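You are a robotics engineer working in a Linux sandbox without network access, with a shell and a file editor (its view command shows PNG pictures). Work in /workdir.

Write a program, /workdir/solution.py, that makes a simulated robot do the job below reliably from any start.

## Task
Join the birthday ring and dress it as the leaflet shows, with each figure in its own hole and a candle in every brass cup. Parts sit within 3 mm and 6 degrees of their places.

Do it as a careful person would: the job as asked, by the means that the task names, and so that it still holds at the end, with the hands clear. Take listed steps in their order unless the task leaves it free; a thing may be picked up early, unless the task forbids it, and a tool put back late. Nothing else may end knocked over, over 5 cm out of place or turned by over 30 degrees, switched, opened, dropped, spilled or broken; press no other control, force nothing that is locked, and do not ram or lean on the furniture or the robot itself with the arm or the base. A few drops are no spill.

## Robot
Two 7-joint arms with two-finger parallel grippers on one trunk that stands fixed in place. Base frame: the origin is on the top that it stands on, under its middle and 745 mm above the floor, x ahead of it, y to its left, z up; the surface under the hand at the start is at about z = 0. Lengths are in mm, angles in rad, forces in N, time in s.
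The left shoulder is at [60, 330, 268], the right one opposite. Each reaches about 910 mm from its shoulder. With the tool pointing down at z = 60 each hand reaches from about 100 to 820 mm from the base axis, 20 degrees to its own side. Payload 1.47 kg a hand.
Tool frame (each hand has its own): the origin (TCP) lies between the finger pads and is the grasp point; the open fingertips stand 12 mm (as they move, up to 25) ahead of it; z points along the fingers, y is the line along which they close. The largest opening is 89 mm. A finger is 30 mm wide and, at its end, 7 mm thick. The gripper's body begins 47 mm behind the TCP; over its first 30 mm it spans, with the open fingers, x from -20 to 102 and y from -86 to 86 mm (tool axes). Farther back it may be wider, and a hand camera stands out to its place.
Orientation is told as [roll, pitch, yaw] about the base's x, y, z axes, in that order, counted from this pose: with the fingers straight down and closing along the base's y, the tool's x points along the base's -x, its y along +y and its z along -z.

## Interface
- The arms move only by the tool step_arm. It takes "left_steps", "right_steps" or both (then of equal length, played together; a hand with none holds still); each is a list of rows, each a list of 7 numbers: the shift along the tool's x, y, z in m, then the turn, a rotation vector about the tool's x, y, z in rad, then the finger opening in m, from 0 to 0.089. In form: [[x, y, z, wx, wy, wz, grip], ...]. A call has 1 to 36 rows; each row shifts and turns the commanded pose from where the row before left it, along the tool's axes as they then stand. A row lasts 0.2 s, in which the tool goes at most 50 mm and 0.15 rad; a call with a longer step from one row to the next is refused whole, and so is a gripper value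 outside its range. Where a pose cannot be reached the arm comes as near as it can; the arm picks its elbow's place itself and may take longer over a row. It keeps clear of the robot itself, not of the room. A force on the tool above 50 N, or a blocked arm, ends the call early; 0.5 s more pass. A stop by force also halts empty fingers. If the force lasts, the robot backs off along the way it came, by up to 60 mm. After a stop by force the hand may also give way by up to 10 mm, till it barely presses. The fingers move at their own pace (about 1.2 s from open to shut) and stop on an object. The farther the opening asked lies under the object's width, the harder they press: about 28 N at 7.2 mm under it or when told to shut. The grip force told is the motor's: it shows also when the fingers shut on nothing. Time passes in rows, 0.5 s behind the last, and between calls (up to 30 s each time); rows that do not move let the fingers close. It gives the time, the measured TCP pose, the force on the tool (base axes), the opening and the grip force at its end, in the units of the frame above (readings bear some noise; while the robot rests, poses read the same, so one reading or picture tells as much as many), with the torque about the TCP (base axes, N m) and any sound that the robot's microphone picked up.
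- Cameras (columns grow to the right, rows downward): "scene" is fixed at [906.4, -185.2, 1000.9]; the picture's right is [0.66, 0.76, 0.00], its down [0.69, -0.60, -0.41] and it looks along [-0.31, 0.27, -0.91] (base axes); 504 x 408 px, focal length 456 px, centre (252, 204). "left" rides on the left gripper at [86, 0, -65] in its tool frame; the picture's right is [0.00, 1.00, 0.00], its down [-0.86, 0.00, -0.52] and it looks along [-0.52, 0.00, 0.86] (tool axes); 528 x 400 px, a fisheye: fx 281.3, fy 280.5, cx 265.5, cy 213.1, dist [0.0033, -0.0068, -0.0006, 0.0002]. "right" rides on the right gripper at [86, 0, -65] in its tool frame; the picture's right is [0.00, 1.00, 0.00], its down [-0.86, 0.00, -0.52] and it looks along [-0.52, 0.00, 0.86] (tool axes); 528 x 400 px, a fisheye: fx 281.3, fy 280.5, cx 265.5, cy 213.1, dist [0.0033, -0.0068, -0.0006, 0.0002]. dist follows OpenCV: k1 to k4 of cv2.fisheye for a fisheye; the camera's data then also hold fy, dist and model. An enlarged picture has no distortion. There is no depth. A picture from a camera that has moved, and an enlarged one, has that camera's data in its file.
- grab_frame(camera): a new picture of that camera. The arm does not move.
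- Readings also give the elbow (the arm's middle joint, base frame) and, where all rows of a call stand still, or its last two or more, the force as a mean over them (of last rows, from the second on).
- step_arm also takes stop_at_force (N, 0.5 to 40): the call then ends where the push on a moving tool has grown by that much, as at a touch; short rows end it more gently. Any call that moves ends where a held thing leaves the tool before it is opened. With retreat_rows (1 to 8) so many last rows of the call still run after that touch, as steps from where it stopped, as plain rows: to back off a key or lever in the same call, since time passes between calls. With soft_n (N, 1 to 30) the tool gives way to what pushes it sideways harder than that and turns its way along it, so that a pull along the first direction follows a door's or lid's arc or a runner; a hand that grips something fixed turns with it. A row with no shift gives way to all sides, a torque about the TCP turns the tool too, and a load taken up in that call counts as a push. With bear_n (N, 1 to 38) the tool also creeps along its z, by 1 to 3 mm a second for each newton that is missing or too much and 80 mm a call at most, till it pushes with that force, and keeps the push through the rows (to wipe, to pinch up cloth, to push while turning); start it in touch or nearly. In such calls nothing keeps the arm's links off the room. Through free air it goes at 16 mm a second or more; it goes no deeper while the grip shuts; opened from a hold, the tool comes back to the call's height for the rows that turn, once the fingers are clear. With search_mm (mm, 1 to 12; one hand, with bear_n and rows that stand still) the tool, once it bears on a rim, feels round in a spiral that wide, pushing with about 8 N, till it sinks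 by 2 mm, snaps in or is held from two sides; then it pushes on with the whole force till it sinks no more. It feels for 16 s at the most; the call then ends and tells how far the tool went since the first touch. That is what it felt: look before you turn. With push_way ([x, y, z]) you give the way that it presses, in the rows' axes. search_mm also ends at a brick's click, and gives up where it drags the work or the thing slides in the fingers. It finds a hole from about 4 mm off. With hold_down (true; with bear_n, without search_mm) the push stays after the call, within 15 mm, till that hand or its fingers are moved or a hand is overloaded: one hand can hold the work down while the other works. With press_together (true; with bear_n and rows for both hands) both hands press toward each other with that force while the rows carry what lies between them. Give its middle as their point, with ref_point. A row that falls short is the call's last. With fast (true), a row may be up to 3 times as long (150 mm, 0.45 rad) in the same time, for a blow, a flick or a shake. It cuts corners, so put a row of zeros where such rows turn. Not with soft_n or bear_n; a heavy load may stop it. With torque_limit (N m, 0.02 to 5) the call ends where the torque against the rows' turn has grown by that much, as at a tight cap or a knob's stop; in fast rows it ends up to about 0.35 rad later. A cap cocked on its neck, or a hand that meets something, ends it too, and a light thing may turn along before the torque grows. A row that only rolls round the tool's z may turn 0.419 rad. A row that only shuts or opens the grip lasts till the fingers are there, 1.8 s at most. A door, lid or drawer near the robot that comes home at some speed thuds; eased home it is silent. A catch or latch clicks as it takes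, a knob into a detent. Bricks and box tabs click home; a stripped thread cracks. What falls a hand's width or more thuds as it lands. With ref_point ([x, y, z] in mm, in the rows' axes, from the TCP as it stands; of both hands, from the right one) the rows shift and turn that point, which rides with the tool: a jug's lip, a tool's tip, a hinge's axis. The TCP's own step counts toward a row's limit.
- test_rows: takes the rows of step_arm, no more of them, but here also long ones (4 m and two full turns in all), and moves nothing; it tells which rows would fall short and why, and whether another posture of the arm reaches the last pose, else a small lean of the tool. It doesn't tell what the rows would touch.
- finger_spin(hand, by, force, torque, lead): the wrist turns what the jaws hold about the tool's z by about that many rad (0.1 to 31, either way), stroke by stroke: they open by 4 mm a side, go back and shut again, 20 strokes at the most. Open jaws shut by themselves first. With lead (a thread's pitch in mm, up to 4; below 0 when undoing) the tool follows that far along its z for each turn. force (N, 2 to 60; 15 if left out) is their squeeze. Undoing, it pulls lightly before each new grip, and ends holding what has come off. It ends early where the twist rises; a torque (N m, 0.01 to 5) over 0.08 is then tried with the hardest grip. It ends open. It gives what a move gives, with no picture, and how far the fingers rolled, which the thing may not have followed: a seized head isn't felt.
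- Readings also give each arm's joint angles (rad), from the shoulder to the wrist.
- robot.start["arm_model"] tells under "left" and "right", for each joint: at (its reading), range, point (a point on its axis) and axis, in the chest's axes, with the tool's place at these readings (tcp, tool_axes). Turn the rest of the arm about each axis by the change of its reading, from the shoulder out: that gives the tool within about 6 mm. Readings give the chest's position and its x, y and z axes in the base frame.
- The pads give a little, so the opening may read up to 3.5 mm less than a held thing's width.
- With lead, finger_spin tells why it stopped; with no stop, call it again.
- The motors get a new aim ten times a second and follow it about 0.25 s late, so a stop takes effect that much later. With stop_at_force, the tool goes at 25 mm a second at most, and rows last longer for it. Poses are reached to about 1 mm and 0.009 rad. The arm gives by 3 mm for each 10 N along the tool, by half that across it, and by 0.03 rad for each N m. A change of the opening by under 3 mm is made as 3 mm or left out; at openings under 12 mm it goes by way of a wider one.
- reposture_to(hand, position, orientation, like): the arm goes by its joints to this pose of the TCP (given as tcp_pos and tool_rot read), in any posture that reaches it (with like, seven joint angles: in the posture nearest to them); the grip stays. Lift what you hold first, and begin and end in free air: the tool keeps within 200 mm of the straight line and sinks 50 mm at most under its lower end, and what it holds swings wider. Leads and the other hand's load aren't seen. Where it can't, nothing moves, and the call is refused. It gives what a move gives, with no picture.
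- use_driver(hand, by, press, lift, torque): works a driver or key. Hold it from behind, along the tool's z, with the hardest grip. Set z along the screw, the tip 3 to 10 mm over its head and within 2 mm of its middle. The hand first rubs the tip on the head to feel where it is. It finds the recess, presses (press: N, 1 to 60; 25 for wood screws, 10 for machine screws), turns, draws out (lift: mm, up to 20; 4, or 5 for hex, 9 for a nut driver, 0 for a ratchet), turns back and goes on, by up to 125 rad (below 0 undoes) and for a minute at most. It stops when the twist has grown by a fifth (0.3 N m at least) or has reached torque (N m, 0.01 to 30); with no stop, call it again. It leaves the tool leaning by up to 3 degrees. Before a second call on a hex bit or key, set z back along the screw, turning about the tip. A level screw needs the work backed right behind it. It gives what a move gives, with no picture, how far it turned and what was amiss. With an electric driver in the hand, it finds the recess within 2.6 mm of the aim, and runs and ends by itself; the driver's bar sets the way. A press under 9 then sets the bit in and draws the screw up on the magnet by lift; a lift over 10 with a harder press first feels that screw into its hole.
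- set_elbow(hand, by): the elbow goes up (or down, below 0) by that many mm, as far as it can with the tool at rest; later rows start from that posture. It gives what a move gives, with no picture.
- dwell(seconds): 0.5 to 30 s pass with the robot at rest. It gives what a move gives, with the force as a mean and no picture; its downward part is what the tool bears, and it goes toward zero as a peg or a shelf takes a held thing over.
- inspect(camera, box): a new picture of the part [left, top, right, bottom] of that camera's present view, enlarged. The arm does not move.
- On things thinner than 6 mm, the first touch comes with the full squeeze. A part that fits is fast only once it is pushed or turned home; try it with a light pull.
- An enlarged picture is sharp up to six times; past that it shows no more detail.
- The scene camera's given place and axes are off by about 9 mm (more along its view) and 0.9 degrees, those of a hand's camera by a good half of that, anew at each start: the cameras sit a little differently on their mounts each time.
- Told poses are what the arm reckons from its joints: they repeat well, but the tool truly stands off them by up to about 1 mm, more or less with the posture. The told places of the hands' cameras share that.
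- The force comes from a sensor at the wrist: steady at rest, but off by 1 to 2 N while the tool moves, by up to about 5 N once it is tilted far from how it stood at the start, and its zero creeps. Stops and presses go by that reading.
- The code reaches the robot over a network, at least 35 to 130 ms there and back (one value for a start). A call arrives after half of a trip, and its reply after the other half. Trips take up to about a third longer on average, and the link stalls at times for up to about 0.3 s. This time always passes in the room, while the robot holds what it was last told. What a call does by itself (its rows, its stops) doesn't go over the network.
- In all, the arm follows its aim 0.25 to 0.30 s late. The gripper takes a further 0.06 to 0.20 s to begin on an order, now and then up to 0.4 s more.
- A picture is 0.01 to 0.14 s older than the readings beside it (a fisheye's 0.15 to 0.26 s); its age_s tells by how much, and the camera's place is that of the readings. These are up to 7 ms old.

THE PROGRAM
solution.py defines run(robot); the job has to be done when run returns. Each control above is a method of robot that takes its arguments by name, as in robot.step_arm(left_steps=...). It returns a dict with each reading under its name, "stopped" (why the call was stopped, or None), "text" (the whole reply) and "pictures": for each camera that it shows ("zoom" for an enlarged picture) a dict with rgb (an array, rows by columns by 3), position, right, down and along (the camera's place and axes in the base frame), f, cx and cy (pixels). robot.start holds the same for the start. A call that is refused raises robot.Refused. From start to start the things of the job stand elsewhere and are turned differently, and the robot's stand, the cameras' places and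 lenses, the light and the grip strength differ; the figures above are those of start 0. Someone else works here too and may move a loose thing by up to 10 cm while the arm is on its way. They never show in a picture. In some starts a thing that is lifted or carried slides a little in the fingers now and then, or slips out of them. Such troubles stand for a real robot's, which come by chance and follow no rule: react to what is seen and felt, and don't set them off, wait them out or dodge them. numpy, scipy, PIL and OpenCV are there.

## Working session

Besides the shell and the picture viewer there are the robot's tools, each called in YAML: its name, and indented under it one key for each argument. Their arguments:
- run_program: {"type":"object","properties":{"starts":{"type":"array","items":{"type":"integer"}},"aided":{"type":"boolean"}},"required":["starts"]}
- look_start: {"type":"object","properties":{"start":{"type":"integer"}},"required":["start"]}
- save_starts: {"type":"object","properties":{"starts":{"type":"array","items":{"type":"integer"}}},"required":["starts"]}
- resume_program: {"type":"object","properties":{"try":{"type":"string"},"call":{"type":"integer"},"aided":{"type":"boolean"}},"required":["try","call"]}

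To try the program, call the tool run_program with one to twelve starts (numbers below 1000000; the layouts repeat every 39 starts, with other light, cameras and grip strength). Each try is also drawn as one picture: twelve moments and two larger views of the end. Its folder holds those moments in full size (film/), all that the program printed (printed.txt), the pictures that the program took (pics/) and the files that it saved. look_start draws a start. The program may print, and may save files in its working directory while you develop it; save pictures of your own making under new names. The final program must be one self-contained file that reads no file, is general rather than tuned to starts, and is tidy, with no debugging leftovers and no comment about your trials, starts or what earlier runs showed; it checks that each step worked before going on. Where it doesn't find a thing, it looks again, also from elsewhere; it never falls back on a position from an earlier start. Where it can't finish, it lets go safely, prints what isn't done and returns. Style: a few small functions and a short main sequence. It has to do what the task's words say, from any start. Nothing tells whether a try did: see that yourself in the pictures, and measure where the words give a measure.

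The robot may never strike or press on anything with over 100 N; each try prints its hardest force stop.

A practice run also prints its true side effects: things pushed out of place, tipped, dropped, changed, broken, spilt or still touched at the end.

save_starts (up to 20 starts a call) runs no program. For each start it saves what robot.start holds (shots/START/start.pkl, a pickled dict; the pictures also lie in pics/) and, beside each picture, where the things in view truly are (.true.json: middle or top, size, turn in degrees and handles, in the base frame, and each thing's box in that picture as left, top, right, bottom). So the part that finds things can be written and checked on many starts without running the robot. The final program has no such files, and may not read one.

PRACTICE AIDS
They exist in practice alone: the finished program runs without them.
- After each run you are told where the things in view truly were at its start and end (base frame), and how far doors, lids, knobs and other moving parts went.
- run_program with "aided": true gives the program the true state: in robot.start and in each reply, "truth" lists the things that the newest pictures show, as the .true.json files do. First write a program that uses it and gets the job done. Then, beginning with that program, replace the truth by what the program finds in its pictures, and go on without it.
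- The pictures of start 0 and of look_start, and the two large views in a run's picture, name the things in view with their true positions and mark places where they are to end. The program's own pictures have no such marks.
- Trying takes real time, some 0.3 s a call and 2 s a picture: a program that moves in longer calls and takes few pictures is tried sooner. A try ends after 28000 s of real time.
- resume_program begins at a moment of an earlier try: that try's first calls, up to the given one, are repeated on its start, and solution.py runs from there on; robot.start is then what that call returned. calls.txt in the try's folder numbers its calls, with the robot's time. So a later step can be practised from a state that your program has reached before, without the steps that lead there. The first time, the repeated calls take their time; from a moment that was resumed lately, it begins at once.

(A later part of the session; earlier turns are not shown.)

```bash
cd /workdir && cat src/a_model.py src/b_hand.py
```

```text
"""Join the birthday ring and dress it as its leaflet shows.

The hand cameras fit models of the parts to their pictures; a height map made
from those fits keeps the hands clear. Lengths are in mm, poses are 4 x 4
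matrices in the base frame, and most helpers also take stacks of poses.
"""
from collections import namedtuple
from contextlib import suppress
from functools import cached_property, lru_cache
from itertools import pairwise, product

import cv2
import numpy as np
from numpy.linalg import inv, norm
from scipy.spatial import ConvexHull
from scipy.spatial.transform import Rotation

rng = np.random.default_rng(0)
UP = np.array([0., 0, 1])


class Setback(Exception):
    """A step did not go as it should have."""


# ---------------------------------------------------------------- geometry

def twist(vector):
    """The pose for a shift (first three numbers) and a rotation vector."""
    vector = np.asarray(vector, float)
    pose = np.zeros(vector.shape[:-1] + (4, 4))
    turns = Rotation.from_rotvec(vector[..., 3:].reshape(-1, 3)).as_matrix()
    pose[..., :3, :3] = turns.reshape(vector.shape[:-1] + (3, 3))
    pose[..., :3, 3] = vector[..., :3]
    pose[..., 3, 3] = 1
    return pose


def untwist(pose):
    turns = Rotation.from_matrix(pose[..., :3, :3].reshape(-1, 3, 3)).as_rotvec()
    return np.concatenate([pose[..., :3, 3], turns.reshape(pose.shape[:-2] + (3,))], -1)


def shift(x=0, y=0, z=0):
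    return twist(np.stack(np.broadcast_arrays(x, y, z, 0, 0, 0), -1))


def turn(x=0, y=0, z=0):
    """A turn about one axis, in degrees."""
    return twist(np.radians(np.stack(np.broadcast_arrays(0, 0, 0, x, y, z), -1)))


def apply(pose, points):
    return points @ pose[..., :3, :3].swapaxes(-1, -2) + pose[..., None, :3, 3]


def unit(vector):
    return vector / (norm(vector, axis=-1, keepdims=True) + 1e-9)


def swing(old, new):
    """The twist that turns one direction into another by the shortest way."""
    axis = np.cross(old, new)
    angle = np.arctan2(norm(axis, axis=-1), (old * new).sum(-1))
    return np.concatenate([0 * axis, unit(axis) * angle[..., None]], -1)


def tilt(pose):
    """Degrees between the pose's z axis and the vertical."""
    return np.degrees(np.arccos(np.clip(pose[..., 2, 2], -1, 1)))


def heading(pose):
    """Degrees by which the pose is turned about z."""
    return np.degrees(np.arctan2(-pose[..., 0, 1], pose[..., 1, 1]))


def grid(*axes):
    return np.array(list(product(*axes)), float)


def circle(radius, z, count=32):
    angle = np.arange(count) * 2 * np.pi / count
    return np.c_[radius * np.cos(angle), radius * np.sin(angle), np.full(count, z)]


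# ------------------------------------------------------------------ the kit

class Shape:
    """A body made of convex pieces, each a paint and its corner points.

    rims are the edges of its holes. Each of its holds is a frame, whose y axis
    is the line along which the fingers close, and its width there.
    """

    def __init__(self, pieces, rims=(), holds=(), is_round=False):
        self.pieces, self.rims, self.holds, self.is_round = pieces, rims, holds, is_round
        self.corners = np.vstack([corners for _, corners in pieces])
        self.breaks = np.cumsum([len(corners) for _, corners in pieces])[:-1]
        self.middle = (self.corners.min(0) + self.corners.max(0)) / 2
        self.radius = norm(self.corners - self.middle, axis=1).max()
        painted = [piece for piece in pieces if piece[0] not in ("wood", "stem")]
        self.paints = {paint for paint, _ in painted}
        self.cloud = scatter([corners for _, corners in painted], 160 if self.radius < 100 else 2400)

    def moved(self, pose):
        return Shape([(paint, apply(pose, corners)) for paint, corners in self.pieces],
                     [apply(pose, rim) for rim in self.rims])

    @cached_property
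    def rests(self):
        """The poses in which it stays put on a level surface, the upright one first."""
        tipped = turn(y=np.arange(-1, 170 if self.is_round else 2)) @ shift(*-self.middle)
        heights = -apply(tipped, self.corners)[..., 2].min(1)
        return [shift(z=heights[i]) @ tipped[i] for i in range(1, len(tipped) - 1)
                if heights[i] == heights[max(i - 12, 0):i + 13].min()]


def scatter(pieces, count):
    """Points spread evenly over convex pieces, just under their surface."""
    hulls = [ConvexHull(corners) for corners in pieces]
    faces = np.vstack([hull.points[hull.simplices] - .7 * hull.equations[:, None, :3] for hull in hulls])
    areas = norm(np.cross(faces[:, 1] - faces[:, 0], faces[:, 2] - faces[:, 0]), axis=1)
    chosen = np.searchsorted(areas.cumsum(), (np.arange(count) + .5) * areas.sum() / count)
    return np.einsum("nk,nkd->nd", rng.dirichlet([1] * 3, count), faces[chosen])


def turned(holds, *sections, rims=()):
    """A round part from {height: width} holds and (paint, height, radius, height, radius, ...) sections."""
    pieces = [(paint, np.vstack([circle(r, z) for z, r in np.reshape(profile, (-1, 2))]))
              for paint, *profile in sections]
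    return Shape(pieces, rims, [(shift(z=z), width) for z, width in holds.items()], is_round=True)


def quarter(paint):
    """A ring quarter; its origin is under the middle of its arc, x points outward."""
    def spot(radius, angle, along=0):
        return apply(turn(z=angle), np.array([[radius, along, 0.]]))[0, :2] - [RING_RADIUS, 0]

    def prism(outline, chamfer=1.2):
        return np.array([[*corner, z] for corner in outline for z in (chamfer, 20 - chamfer)])

    angles = np.linspace(-33, 45, 14)
    pieces = [np.vstack([prism([spot(r, t) for r in (58, 100) for t in (a, (a + b) / 2, b)]),
                         prism([spot(r, t) for r in (59.2, 98.8) for t in (a, min(b, 44))], 0)])
              for a, b in zip(angles, angles[1:])]
    inner, outer = spot(69.1, -45, 12.3), spot(88.9, -45, 12.3)
    pieces += [prism([spot(73, 45), spot(85, 45), spot(88.4, 45, 12), spot(69.6, 45, 12)]),
               prism([spot(58, -45), spot(72.8, -45), inner, spot(58, -33)]),
               prism([spot(85.2, -45), outer] + [spot(100, t) for t in (-45, -41, -37, -33)]),
               prism([spot(58, -33), inner, outer, spot(100, -33)])]
    rims = [apply(around(angle), circle(8.25, 18.8, 24)) for angle in (-22.5, 22.5)]
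    holds = [(around(angle) @ shift(-1, 0, 12) @ turn(z=side), 44) for angle in (0, -12, 12) for side in (-90, 90)]
    return Shape([(paint, corners) for corners in pieces], rims, holds)


def around(angle, slack=0):
    """From a quarter's origin, so many degrees on round the ring; slack in the joints widens the ring."""
    return shift(-RING_RADIUS - slack) @ turn(z=angle) @ shift(RING_RADIUS + slack)


RING_RADIUS, SLACK, SITE = 79, .3, 110
BOARD_TOP, RACK_TOP, TALLEST = 9, 23, 88
LEAFLET_LEAN = turn(y=-27)
PEG = (0, 7, 1, 8, 12, 8)
SHAPES = {
    "board": Shape([("grey", grid((-155, 155), (-370, 370), (0, BOARD_TOP)))]
                   + [("wood", grid((x - half, x + half), (129, 321), (BOARD_TOP, RACK_TOP)))
                      for x, half in ((-105, 14), (-15, 16), (75, 16))]),
    "leaflet": Shape([("paper", apply(LEAFLET_LEAN, grid((-2, 0), (y, y + 70), (low, high))))
                      for y in range(-210, 210, 70) for low, high in pairwise(np.linspace(0, 297 ** .6, 12) ** (1 / .6))]),
    **{paint: quarter(paint) for paint in ("green", "yellow", "red", "blue")},
    "toadstool": turned({43: 37}, ("wood", *PEG), ("stem", 12, 11.2, 15, 11, 38, 8.6),
                        ("red", 38, 18.4, 43.5, 18.8, 48.5, 16.8, 53.6, 12.7, 56.6, 5.8, 58, 1)),
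    "fir": turned({36.3: 27.4, 52.5: 19.4}, ("wood", *PEG), ("green", 12, 16.6, 20.8, 16.7, 35, 9),
                  ("green", 34.6, 13.7, 38, 13.7, 51.5, 6.5), ("green", 51.2, 9.7, 53.8, 9.7, 70, 1)),
    "gnome": turned({22: 25, 49: 22.4}, ("wood", *PEG), ("blue", 12, 12.6, 25.8, 12.6, 39, 7.3),
                    ("wood", 39, 7.4, 42.3, 10, 49, 10), ("blue", 49, 11.2, 72, .8)),
    "acorn": turned({40: 30}, ("wood", *PEG), ("brown", 12, 10, 18, 13.3, 37, 14.1),
                    ("brown", 36.3, 15.2, 43.1, 15.2, 49, 11, 51.5, 2), ("brown", 51, 2.2, 59, 1.9)),
    "cup": turned({22: 19.5, 14: 29.5}, ("brass", *PEG), ("brass", 12, 12.7, 14.3, 14.9),
                  ("brass", 14.5, 9.5, 28.5, 9.8), rims=[circle(7.7, 28.5, 24)]),
    "candle": turned({56: 12}, ("wax", 0, 6.2, 70.5, 6.25, 79, 1)),
}
QUARTERS = ("green", "yellow", "red", "blue")
FIGURES = ("toadstool", "fir", "acorn", "gnome")

# The leaflet's steps in their order: what goes where, counted from which quarter.
Place = namedtuple("Place", "kind quarter offset")
PLACES = ([Place(kind, quarter, around(90, SLACK)) for quarter, kind in zip(QUARTERS, QUARTERS[1:])]
          + [Place("cup", quarter, around(-22.5) @ shift(z=8)) for quarter in QUARTERS]
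          + [Place(kind, quarter, around(22.5) @ shift(z=8)) for quarter, kind in zip(QUARTERS, FIGURES)]
          + [Place("candle", quarter, around(-22.5) @ shift(z=22)) for quarter in QUARTERS])


class Thing:
    """A thing on the table. It has no pose while it is missing or in a hand."""

    def __init__(self, kind, shape=None):
        self.kind, self.shape = kind, shape or SHAPES[kind]
        self.pose = self.place = self.held_at = None
        self.detours = 0

    @property
    def middle(self):
        return apply(self.pose, self.shape.middle[None])[0]

    @property
    def points(self):
        return apply(self.pose, self.shape.corners)


# ------------------------------------------------------- the hand and the arm

DOWN = turn(y=180)
CAMERA = shift(86.3, 0, -64.8) @ turn(y=-31.13) @ turn(z=90)
OPEN = 89
HOME = np.array([.5, .1, -.9, 1.65, .07, 1.4, -.4])


def fingertip(gap):
    """How far the fingertips stand ahead of the TCP at this opening."""
    return 25 - (gap / 2 - 7) ** 2 / 108


def finger_boxes(gap):
    """Pads, backs and links of both fingers, as x, y and z ranges in the tool frame."""
    sizes = [(16, 7, 0, 40), (8, 14, 8, 46), (14, 20, 38, 56), (9, 35, 50, 68), (9, 48, 60, 90)]
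    tip = fingertip(gap)
    return [((-half, half), sorted((side * gap / 2, side * (gap / 2 + thick))), (tip - back, tip - front))
            for half, thick, front, back in sizes for side in (-1, 1)]


BODY_BOXES = [((-25, 25), (-52, 52), (-85, -47)), ((-38, 38), (-52, 52), (-150, -85)),
              ((-38, 38), (-38, 38), (-290, -150)), ((-56, -33), (-17, 17), (-122, -82)),
              ((73, 103), (-14, 14), (-86, -55)), ((37, 90), (-10, 10), (-130, -75))]


@lru_cache(None)
def hand_points(gap, margin):
    """Points on the hand's surface, grown by a margin (by half of it at the fingertips)."""
    points = []
    for box, extra in [(box, 0) for box in finger_boxes(gap)] + [(box, 3) for box in BODY_BOXES]:
        low, high = np.transpose(box) + [[-margin - extra], [margin + extra]]
        high[2] = min(high[2], fingertip(gap) + margin / 2)
        step = 6 if high[2] > 0 else 18 if high[2] < -120 else 11
        block = grid(*[np.linspace(a, b, int((b - a) / step) + 2) for a, b in zip(low, high)])
        points.append(block[((block == low) | (block == high)).any(1)])
    return np.vstack(points)


class Heights:
    """The height of whatever stands on the table, in cells of 1 mm."""
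    CORNER = np.array([-100, -800])

    def __init__(self, things, floor=0):
        self.top = np.full((1600, 1100), floor, np.float32)
        pieces = [apply(thing.pose, corners) for thing in things for _, corners in thing.shape.pieces]
        for corners in sorted(pieces, key=lambda corners: corners[:, 2].max()):
            outline = cv2.convexHull(np.rint(corners[:, :2] - self.CORNER).astype(np.int32))
            cv2.fillConvexPoly(self.top, outline, max(corners[:, 2].max(), floor))
        self.top = cv2.dilate(self.top, np.ones((3, 3), np.uint8))

    def cells(self, points):
        cell = np.rint(points[..., :2] - self.CORNER).astype(int)
        return cell[..., 1].clip(0, 1599), cell[..., 0].clip(0, 1099)

    def under(self, points):
        return self.top[self.cells(points)]

    def room(self, points):
        """How far the bare board, or the bare table, stretches around each point."""
        bare = (self.top == cv2.erode(self.top, None)) & (self.top <= BOARD_TOP)
        return cv2.distanceTransform(np.uint8(bare), cv2.DIST_L2, 3)[self.cells(points)]

    def clearance(self, points):
        """The least height of each set of points over what stands under them."""
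        return (points[..., 2] - self.under(points)).min(-1)


def sweep(start, goals, long_way, steps):
    """Straight paths to the goals, on which the tool rolls the short or the long way round."""
    share = np.linspace(0, 1, steps + 1)[:, None, None]
    swings = swing(start[:3, 2], goals[:, :3, 2])
    rolls = heading(inv(twist(swings) @ start) @ goals)
    rolls -= long_way * np.copysign(360, rolls)
    paths = twist(share * swings) @ start @ turn(z=share[..., 0] * rolls)
    paths[..., :3, 3] = start[:3, 3] + share * (goals[:, :3, 3] - start[:3, 3])
    return paths


class Arm:
    """One arm: its readings, its kinematics and its moves."""

    def __init__(self, robot, side):
        self.robot, self.side = robot, side
        self.reading = robot.start
        self.lens = robot.start["pictures"][side]
        self.mount = np.eye(4)
        self.grey = None
        self.grip = OPEN
        self.load = None
        model = robot.start["arm_model"][side]
        chest = np.array(robot.start["chest position"])
        self.zero, self.limits = np.array(model["at"]), np.array(model["range"])
        self.pivots, self.axes = np.array(model["point"]) + chest, unit(np.array(model["axis"]))
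        self.tool = shift(*(model["tcp"] + chest))
        self.tool[:3, :3] = Rotation.from_matrix(np.transpose(model["tool_axes"])).as_matrix()
        self.home = self.chain(HOME[None])[0][0]

    def read(self, name):
        return np.array(self.reading[f"{self.side}_{name}"])

    @property
    def pose(self):
        turned_by = Rotation.from_euler("xyz", self.read("tool_rot")).as_rotvec()
        return twist([*self.read("tcp_pos"), *turned_by]) @ DOWN

    def chain(self, joints):
        """Tool poses, joint places and joint axes for rows of joint angles."""
        links = twist(np.pad((joints - self.zero)[..., None] * self.axes, ((0, 0), (0, 0), (3, 0))))
        links[..., :3, 3] = self.pivots - np.einsum("njab,jb->nja", links[..., :3, :3], self.pivots)
        for i in range(1, 7):
            links[:, i] = links[:, i - 1] @ links[:, i]
        pivots = np.einsum("njab,jb->nja", links[..., :3, :3], self.pivots) + links[..., :3, 3]
        return links[:, 6] @ self.tool, pivots, np.einsum("njab,jb->nja", links[..., :3, :3], self.axes)

    def follow(self, paths, margin):
        """Foresee how the joints follow the paths: their effort (inf if they can't) and their places."""
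        joints = np.tile(self.read("joint angles"), (paths.shape[1], 1))
        effort, places = np.zeros(len(joints)), []
        low, high = (self.limits + [.06, -.06]).T
        low[[0, 3]] = -.2, .45  # keeps the shoulder's housing off the leaflet, and the elbow bent
        for poses in [*paths, paths[-1]]:
            tool, pivots, axes = self.chain(joints)
            error = np.c_[(poses - tool)[:, :3, 3] / 300, untwist(poses @ inv(tool))[:, 3:]]
            jacobian = np.concatenate([np.cross(axes, tool[:, None, :3, 3] - pivots) / 300, axes], 2)
            square = jacobian.swapaxes(1, 2) @ jacobian + 1e-4 * np.eye(6)
            step = (jacobian @ np.linalg.solve(square, error[..., None]))[..., 0].clip(-.5, .5)
            joints = joints + step
            beyond = (joints < low) & (step < 0) | (joints > high) & (step > 0)
            effort += np.where((beyond & (abs(step) > .01)).any(1), np.inf, abs(step).max(1))
            places.append(pivots)
        cramped = ((joints < low + margin) | (joints > high - margin)).any(1)
        return np.where(cramped | (norm(error, axis=1) > .03), np.inf, effort), np.array(places)

    def efforts(self, goals, heights, margin=.3):
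        """The joints' effort to get to each goal, the short way round and the long way."""
        long_way = np.repeat([0, 1], len(goals))
        effort, places = self.follow(sweep(self.pose, np.r_[goals, goals], long_way, 24), margin)
        return np.where(heights.clearance(link_points(places[-1])) < 0, np.inf, effort).reshape(2, -1)

    def may_reach(self, goals):
        """Whether the goals, and the room for hovering over them, lie in the arm's own part of the room."""
        wrists = apply(goals, np.array([[0, 0, -247.]]))[..., 0, :] - self.pivots[0]
        above = wrists + np.maximum(160 - goals[..., 2, 3:], 0) * UP
        inward = -np.sign(self.pivots[0, 1]) * np.array([wrists[..., 1], goals[..., 1, 3] - self.pivots[0, 1] - 70])
        return (norm(above, axis=-1) < 710) & (norm(wrists[..., :2], axis=-1) > 230) & (inward.max(0) < 590)

    def step(self, rows, **guard):
        gap = self.read("finger_gap")
        self.reading = self.robot.step_arm(**{f"{self.side}_steps": rows}, **guard)
        dropped = "left the tool" in str(self.reading["stopped"]) or self.read("finger_gap") < 3
        if self.load and (dropped or self.read("finger_gap") < gap - 4):
            kind, self.load = self.load.kind, None if dropped else self.load
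            raise Setback(f"the {kind} has slipped")
        return self.reading["stopped"]

    def move(self, way, pace=40, **guard):
        """Go through the poses in straight lines, `pace` mm a row; tells why it stopped, if it did."""
        aims = []
        for here, there in zip([self.pose, *way], way):
            change = untwist(inv(here) @ there)
            count = int(max(norm(change[:3]) / pace, norm(change[3:]) / .125)) + 1
            aims += list(here @ twist(np.linspace(0, 1, count + 1)[1:, None] * change))
        for first in range(0, len(aims), 36):
            poses = np.array([self.pose, *aims[first:first + 36]])
            steps = untwist(inv(poses[:-1]) @ poses[1:]) * [.001, .001, .001, 1, 1, 1]
            stopped = self.step([[*step, self.grip / 1000] for step in steps.tolist()], **guard)
            miss = untwist(inv(self.pose) @ poses[-1])
            if stopped or norm(miss[:3]) > 6 or norm(miss[3:]) > .024:
                return stopped or "it fell short"
        return None

    def hold_still(self):
        self.step([[0, 0, 0, 0, 0, 0, self.grip / 1000]])

    def set_grip(self, gap):
        self.grip = float(min(gap, OPEN))
        self.hold_still()

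    def travel(self, goal, heights):
        """Go to the goal: up as far as needed to pass over everything, across, and down."""
        start = self.pose
        long_way = self.efforts(goal[None], heights, margin=0).argmin()
        path = sweep(start, goal[None], long_way, 96)
        points = hand_points(int(max(self.read("finger_gap"), self.grip)), 10)
        if self.load:
            held = apply(self.load.held_at, self.load.shape.corners)
            points = np.vstack([points] + [held + 10 * step for step in np.r_[np.eye(3), -np.eye(3)]])
        lack = np.maximum(10 - heights.clearance(apply(path[:, 0], points)),
                          -heights.clearance(link_points(self.follow(path, 0)[1][1:, 0])))
        path[:, 0, 2, 3] = np.maximum(path[:, 0, 2, 3], (path[:, 0, 2, 3] + lack).max())
        if self.follow(path[::2], 0)[0] == np.inf:
            raise Setback(f"the {self.side} arm has no way there")
        rows = (norm(untwist(inv(path[0, 0]) @ path[1, 0]).reshape(2, 3), axis=1) / [40, .12]).max() * 96
        rise, *across = path[np.rint(np.linspace(0, 96, int(rows) + 2)).astype(int), 0]
        stopped = self.move([rise] * (1 + (rise[2, 3] > start[2, 3] + 5)) + across + [across[-1], goal], pace=43)
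        if stopped:
            raise Setback(f"the {self.side} hand did not get there: {stopped}")

    def rest(self, heights):
        """Go home by the joints, in short stages; rise first where a stage would pass too low."""
        for _ in range(12):
            joints = self.read("joint angles")
            if norm((self.pose - self.home)[:3, 3]) < 30 and abs(HOME - joints).max() < .3:
                return
            stages = np.ceil(abs((HOME - joints) / [.8, .8, .8, .8, .8, .8, 2]).max())
            way = np.linspace(joints, joints + (HOME - joints) / stages, 12)
            path = self.chain(way)[0]
            lack = 10 - heights.clearance(apply(path, hand_points(int(self.grip), 10))).min()
            if lack > 0:
                self.move([shift(z=lack + 15) @ self.pose])
                continue
            angles = Rotation.from_matrix((path[-1] @ DOWN)[:3, :3]).as_euler("xyz")
            try:
                self.reading = self.robot.reposture_to(hand=self.side, position=path[-1, :3, 3].tolist(),
                                                       orientation=angles.tolist(), like=way[-1].tolist())
            except self.robot.Refused:
                self.move(path)


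def link_points(pivots):
    """Points on the underside of upper arm, forearm and wrist."""
    share = np.linspace(0, 1, 9)[:, None]
    lines = [pivots[:, None, a] * (1 - share) + pivots[:, None, b] * share for a, b in ((1, 3), (3, 5))]
    underside = np.r_[circle(55, -10, 8), circle(35, -48, 6), [[0, 0, -58]]]
    return (np.concatenate(lines, 1)[:, 2:, None] + underside).reshape(len(pivots), -1, 3)
```

```bash
cd /workdir && cat src/f_work.py
```

```text
# ------------------------------------------------------------------ handling

Plan = namedtuple("Plan", "cost arm tool held_at width goals", defaults=[np.inf] + [None] * 5)
PLAY, HOVER, EASY = 12, 32, 7


@lru_cache(None)
def grips(shape):
    """The ways to hold a shape: how much each is disliked, the shape's pose in the tool frame and its width."""
    choices = (grid(range(-150, 151, 10), (-12, -8, 0, 8, 12), (3, 5, 8, 12)) if shape.is_round
               else grid(range(-20, 21, 10), [0], (4, 7)))
    ways = []
    for (hold, width), (lean, aside, depth) in product(shape.holds, choices):
        held_at = inv(hold @ turn(y=lean) @ DOWN @ shift(aside, 0, depth - fingertip(width)))
        x, y, z = apply(held_at, shape.corners).T
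        if not ((abs(y) > width / 2 + 1.5) & (abs(x) < 17) & (z < fingertip(width) + 2)).any():
            off_middle = norm((hold[:3, 3] - shape.middle)[:2])
            hides_socket = not shape.is_round and held_at[0, 1] > 0
            second_best = width != shape.holds[0][1]
            ways.append(((aside / 10) ** 2 + 5 / depth + off_middle / 40 + hides_socket + 2 * second_best, held_at, width))
    return ways


def likenesses(shape, pose):
    """All the poses in which a shape looks as it does in this one."""
    if not shape.is_round:
        return pose[None]
    if tilt(pose) > .5:
        pose = shift(*pose[:3, 3]) @ turn(z=np.degrees(np.arctan2(pose[1, 2], pose[0, 2]))) @ turn(y=tilt(pose))
    return pose @ turn(z=np.arange(0, 360, 15))


def awkwardness(tools):
    """A cost for leaning the hand; its fingers have to close along a fairly level line."""
    lean, slant = tilt(tools @ DOWN), abs(tools[:, 2, 1])
    return np.where((lean < 72) & (slant < .45), (lean / 35) ** 2 + lean / 60 + 3 * slant, np.inf)


def crowding(tools, width, heights):
    """The awkwardness of each tool pose, with a cost for coming near anything."""
    costs = awkwardness(tools)
    for margin, price in ((1, np.inf), (2.5, 2), (5, .8), (9, .4)):
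        able = np.flatnonzero(costs < np.inf)
        points = np.vstack([hand_points(int(width + play), margin) for play in (0, PLAY)])
        costs[able[heights.clearance(apply(tools[able], points)) < 0]] += price
    return costs


def best_plan(table, part, goals, limit=np.inf):
    """The best way under a cost limit for one arm to take the part and set it into one of the goals."""
    heights, starts = table.heights(part), likenesses(part.shape, part.pose)
    ways = [(dislike + rng.uniform(0, .2 + table.setbacks / 2), held_at, width, starts @ inv(held_at), goals @ inv(held_at))
            for dislike, held_at, width in grips(part.shape)]
    bounds = [dislike + awkwardness(takes).min() + awkwardness(puts).min(initial=np.inf)
              for dislike, _, _, takes, puts in ways]
    best = Plan(limit)
    for i in np.argsort(bounds):
        dislike, held_at, width, takes, puts = ways[i]
        if bounds[i] + .5 >= best.cost:
            break
        take_costs = crowding(takes, width, heights)
        if dislike + take_costs.min() >= best.cost:
            continue
        put_costs = crowding(puts, width, heights)
        for arm in table.arms:
            if dislike + take_costs.min() + put_costs.min() + .3 < best.cost:
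                cost, tool = easiest(arm, takes, take_costs, heights)
                cost += dislike + (easiest(arm, puts, put_costs, heights)[0] if cost < np.inf else 0)
                best = Plan(cost, arm, tool, held_at, width, goals) if cost < best.cost else best
    return best


def raised(tool, height):
    """The tool pose drawn up, in the plane between the fingers."""
    up = unit(UP - tool[2, 1] * tool[:3, 1])
    return shift(*up * height / up[2]) @ tool


def take(table, part, plan):
    """Hover over the part, make sure of it, grip it and lift it."""
    arm, tool, shape = plan.arm, plan.tool, part.shape
    arm.grip = plan.width + PLAY
    fingertips = apply(tool, hand_points(arm.grip, 0))[:, 2].min()
    height = part.points[:, 2].max() + 15 - fingertips
    table.go(arm, raised(tool, height))
    sights = table.sights([snap(arm, part.middle, shape.radius + 25)], part)
    pose, support = fit(sights, part.pose, centred(shape, part.pose), [.3, .3, .03, 1e-4, 1e-4, .003])
    if quality(sights, pose, support) < GOOD or norm(centred(shape, pose) - centred(shape, part.pose)) > 4:
        raise Setback(f"the {part.kind} is not where it was")
    tool = pose @ inv(part.pose) @ tool
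    arm.move([raised(tool, height)])
    if arm.move([tool], pace=5, stop_at_force=5):
        if norm((arm.pose - tool)[:3, 3]) > 3:
            raise Setback(f"the hand met something on its way to the {part.kind}")
        arm.move([raised(arm.pose, 1)])
    arm.set_grip(0)
    if abs(arm.read("finger_gap") - plan.width) > 4:
        raise Setback(f"the fingers did not shut on the {part.kind}")
    arm.load, part.held_at, part.pose = part, plan.held_at, None
    arm.move([raised(arm.pose, HOVER)], pace=12)


def see_load(arm):
    """Find how the part lies in the fingers.

    One picture tells little about distance, so the part is taken to have slid
    along the line of sight, or to have swivelled, only if that fits clearly better.
    """
    part, middle = arm.load, centred(arm.load.shape, arm.load.held_at)
    view = snap(arm, (arm.pose @ middle)[:3, 3], part.shape.radius + 12)
    sights, as_taken = [Sight(view, part, [])], view.tool @ part.held_at
    pads = view.tool @ shift(z=fingertip(view.gap) - 7)
    along_sight = pads @ twist(swing(UP, unit((middle - CAMERA)[:3, 3])))
    pose, support = fit(sights, as_taken, along_sight, [1, .3, .1, .01, .006, .01], (3, 2, 1.3, .8, .5))
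    for swivel, slide in [(0, 0), *product((0, -12, 12, -30, 30, -50, 50), (-2, 4, 10))]:
        guess = shift(z=-slide) @ pads @ turn(y=swivel) @ inv(pads) @ as_taken
        slid = fit(sights, guess, pads, [2, .3, 2, .01, .1, .02], (6, 4, 3, 2, 1.3, .8, .5))
        if slid[1] > max(support + .1, .5 * bool(slide)):
            pose, support = slid
        if support > .55:
            break
    if support < .2:
        raise Setback(f"the {part.kind} has shifted in the fingers")
    part.held_at = inv(view.tool) @ pose


def best_tool(table, arm, goals):
    """The best tool pose that brings the load into one of the goals."""
    heights, tools = table.heights(), goals @ inv(arm.load.held_at)
    tool = easiest(arm, tools, crowding(tools, arm.read("finger_gap"), heights), heights)[1]
    if tool is None:
        raise Setback(f"there is no way to set the {arm.load.kind} down")
    return tool


def line_up(table, arm, place):
    """Hover over the place till the load and the ring, seen together, are in line; gives the pose to go down to."""
    for looks in range(5):
        tool = best_tool(table, arm, likenesses(arm.load.shape, table.goal(place)))
        off = norm(untwist(inv(arm.pose) @ shift(z=HOVER) @ tool).reshape(2, 3), axis=1)
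        if looks and (off < [3, .05]).all():
            return tool
        table.go(arm, shift(z=HOVER) @ tool)
        see_load(arm)
        table.follow_ring([snap(arm, (table.goal(place) @ shift(z=20))[:3, 3], 110)])
    raise Setback(f"the {arm.load.kind} does not come into line with its place")


def let_go(arm):
    part, arm.load = arm.load, None
    part.pose = arm.pose @ part.held_at
    arm.set_grip(arm.read("finger_gap") + PLAY - 1)
    arm.move([raised(arm.pose, HOVER)], pace=12)


def press_home(arm, tool):
    """Go down to the tool pose, giving way where a rim pushes the load aside; tells whether it got there."""
    arm.move([shift(z=HOVER) @ tool])
    free_force, aside = arm.read("force"), np.zeros(3)
    arm.move([shift(z=-1) @ tool], pace=2, stop_at_force=4)
    for _ in range(4):
        if (arm.pose - tool)[2, 3] < 1.5:
            break
        rows = [[*step, 0, 0, 0, 0] for step in [(aside @ arm.pose[:3, :3] / 1000).tolist()] + [[0, 0, 0]] * 7]
        arm.step(rows, bear_n=7, push_way=(-arm.pose[2, :3]).tolist())
        push = arm.read("force") - free_force
        aside = unit(push * [1, 1, 0]) * .8 * (norm(push[:2]) > 1.5)
        if push[2] > 4 and not aside.any():
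            break
    return (arm.pose - tool)[2, 3] < 3


def insert(table, arm, place):
    """Put the load into its place. If it catches, line it up anew and try a little nearer and farther."""
    part = arm.load
    for nearer in (0, 0, 2, -2):
        tool = line_up(table, arm, place)
        to_camera = unit(((tool @ CAMERA) - table.goal(place))[:3, 3] * [1, 1, 0])
        if press_home(arm, shift(*nearer * to_camera) @ tool):
            let_go(arm)
            part.pose, part.place = table.goal(place), place
            return table.check_ring()
        arm.move([shift(z=HOVER) @ tool], pace=8)
    raise Setback(f"the {part.kind} does not go into its place")


def set_down(table, arm, berths):
    """Lower the load onto a free spot till it touches."""
    tool = best_tool(table, arm, berths)
    table.go(arm, shift(z=HOVER / 2) @ tool)
    goal = tool @ arm.load.held_at
    see_load(arm)
    tool = best_tool(table, arm, goal[None])
    arm.move([shift(z=HOVER / 2) @ tool])
    arm.move([shift(z=-5) @ tool], pace=2, stop_at_force=3)
    let_go(arm)


def move_aside(table, part, limit):
    """Move a part to a free spot, upright unless that is much harder; tells whether there was a way under the limit."""
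    best = Plan(limit)
    for rest in part.shape.rests:
        if tilt(rest) < tilt(part.pose) + 20:
            plan = best_plan(table, part, table.berths(part, rest, part.middle), best.cost - 11 * (tilt(rest) > 1))
            best = plan if plan.arm else best
    if best.arm:
        part.detours += 1
        take(table, part, best)
        set_down(table, best.arm, best.goals)
    return bool(best.arm)


def in_the_way(table, part):
    """The loose parts that lie on this one or on the ring's site, the uppermost first."""
    def covers(other):
        points = apply(part.pose, part.shape.cloud)
        return other.middle[2] > part.middle[2] and (Heights([other]).under(points) > points[:, 2]).mean() > .05

    return sorted((other for other in table.loose(part)
                   if covers(other) or norm((other.points - table.centre())[:, :2], axis=1).min() < SITE),
                  key=lambda other: -other.middle[2])


def advance(table, place):
    """Fill the place, or else do one move that makes way for that."""
    goal = table.goal(place)
    part = min((part for part in table.loose() if part.kind == place.kind), default=None,
               key=lambda part: norm(part.middle - goal[:3, 3]))
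    if not part or not table.locate(part):
        raise Setback(f"a {place.kind} is missing")
    if part.place:
        return
    movers, plan = in_the_way(table, part), Plan()
    if not movers:
        plan = best_plan(table, part, likenesses(part.shape, goal))
    if not movers and plan.cost > EASY:
        gaps = {other: min(norm(other.middle - spot) for spot in (part.middle, goal[:3, 3])) for other in table.loose()}
        movers = sorted((other for other in gaps if gaps[other] < 150 and (other is part or not plan.arm)),
                        key=lambda other: (other.detours - 2 * (tilt(other.pose) > 20), gaps[other]))
    for mover in movers:
        if mover is not part and not table.locate(mover):
            raise Setback(f"a {mover.kind} is missing")
        if mover.place or move_aside(table, mover, plan.cost - 1 - 4 * mover.detours):
            return
    if not plan.arm:
        raise Setback(f"there is no way to take the {part.kind}")
    take(table, part, plan)
    insert(table, plan.arm, place)
    table.setbacks = 0


def free_hands(table):
    """Set down whatever a hand still holds and draw the hands back."""
    for arm in table.arms:
        if arm.load:
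            put_away(table, arm)
        if arm.grip == 0:
            arm.set_grip(arm.read("finger_gap") + PLAY)
        if arm.pose[2, 3] < 150:
            arm.move([raised(arm.pose, 60)], pace=12)
    table.rest(*table.arms)


def put_away(table, arm):
    """Lower a load that cannot be used till it touches, over a free spot if there is a way to one."""
    part = arm.load
    with suppress(Setback):
        berths = np.concatenate([table.berths(part, rest, arm.pose[:3, 3]) for rest in part.shape.rests])
        table.go(arm, shift(z=HOVER) @ best_tool(table, arm, berths))
    if arm.load:
        arm.load = None
        arm.move([shift(z=-150) @ arm.pose], pace=3, stop_at_force=3)


# ------------------------------------------------------------------- the job

def run(robot):
    table, in_order = Table(robot), False
    for _ in range(80):
        try:
            if not in_order:
                free_hands(table) if table.calibrated else table.calibrate()
                table.survey()
                table.check_ring()
                in_order = True
            if not table.unfilled():
                break
            advance(table, table.unfilled()[0])
        except (Setback, robot.Refused) as setback:
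            print(f"Setback: {setback}.")
            in_order, table.setbacks = False, table.setbacks + 1
            if table.setbacks > 8:
                break
    free_hands(table)
    for place in table.unfilled():
        print(f"Not done: the {place.kind} at the {place.quarter} quarter.")
```

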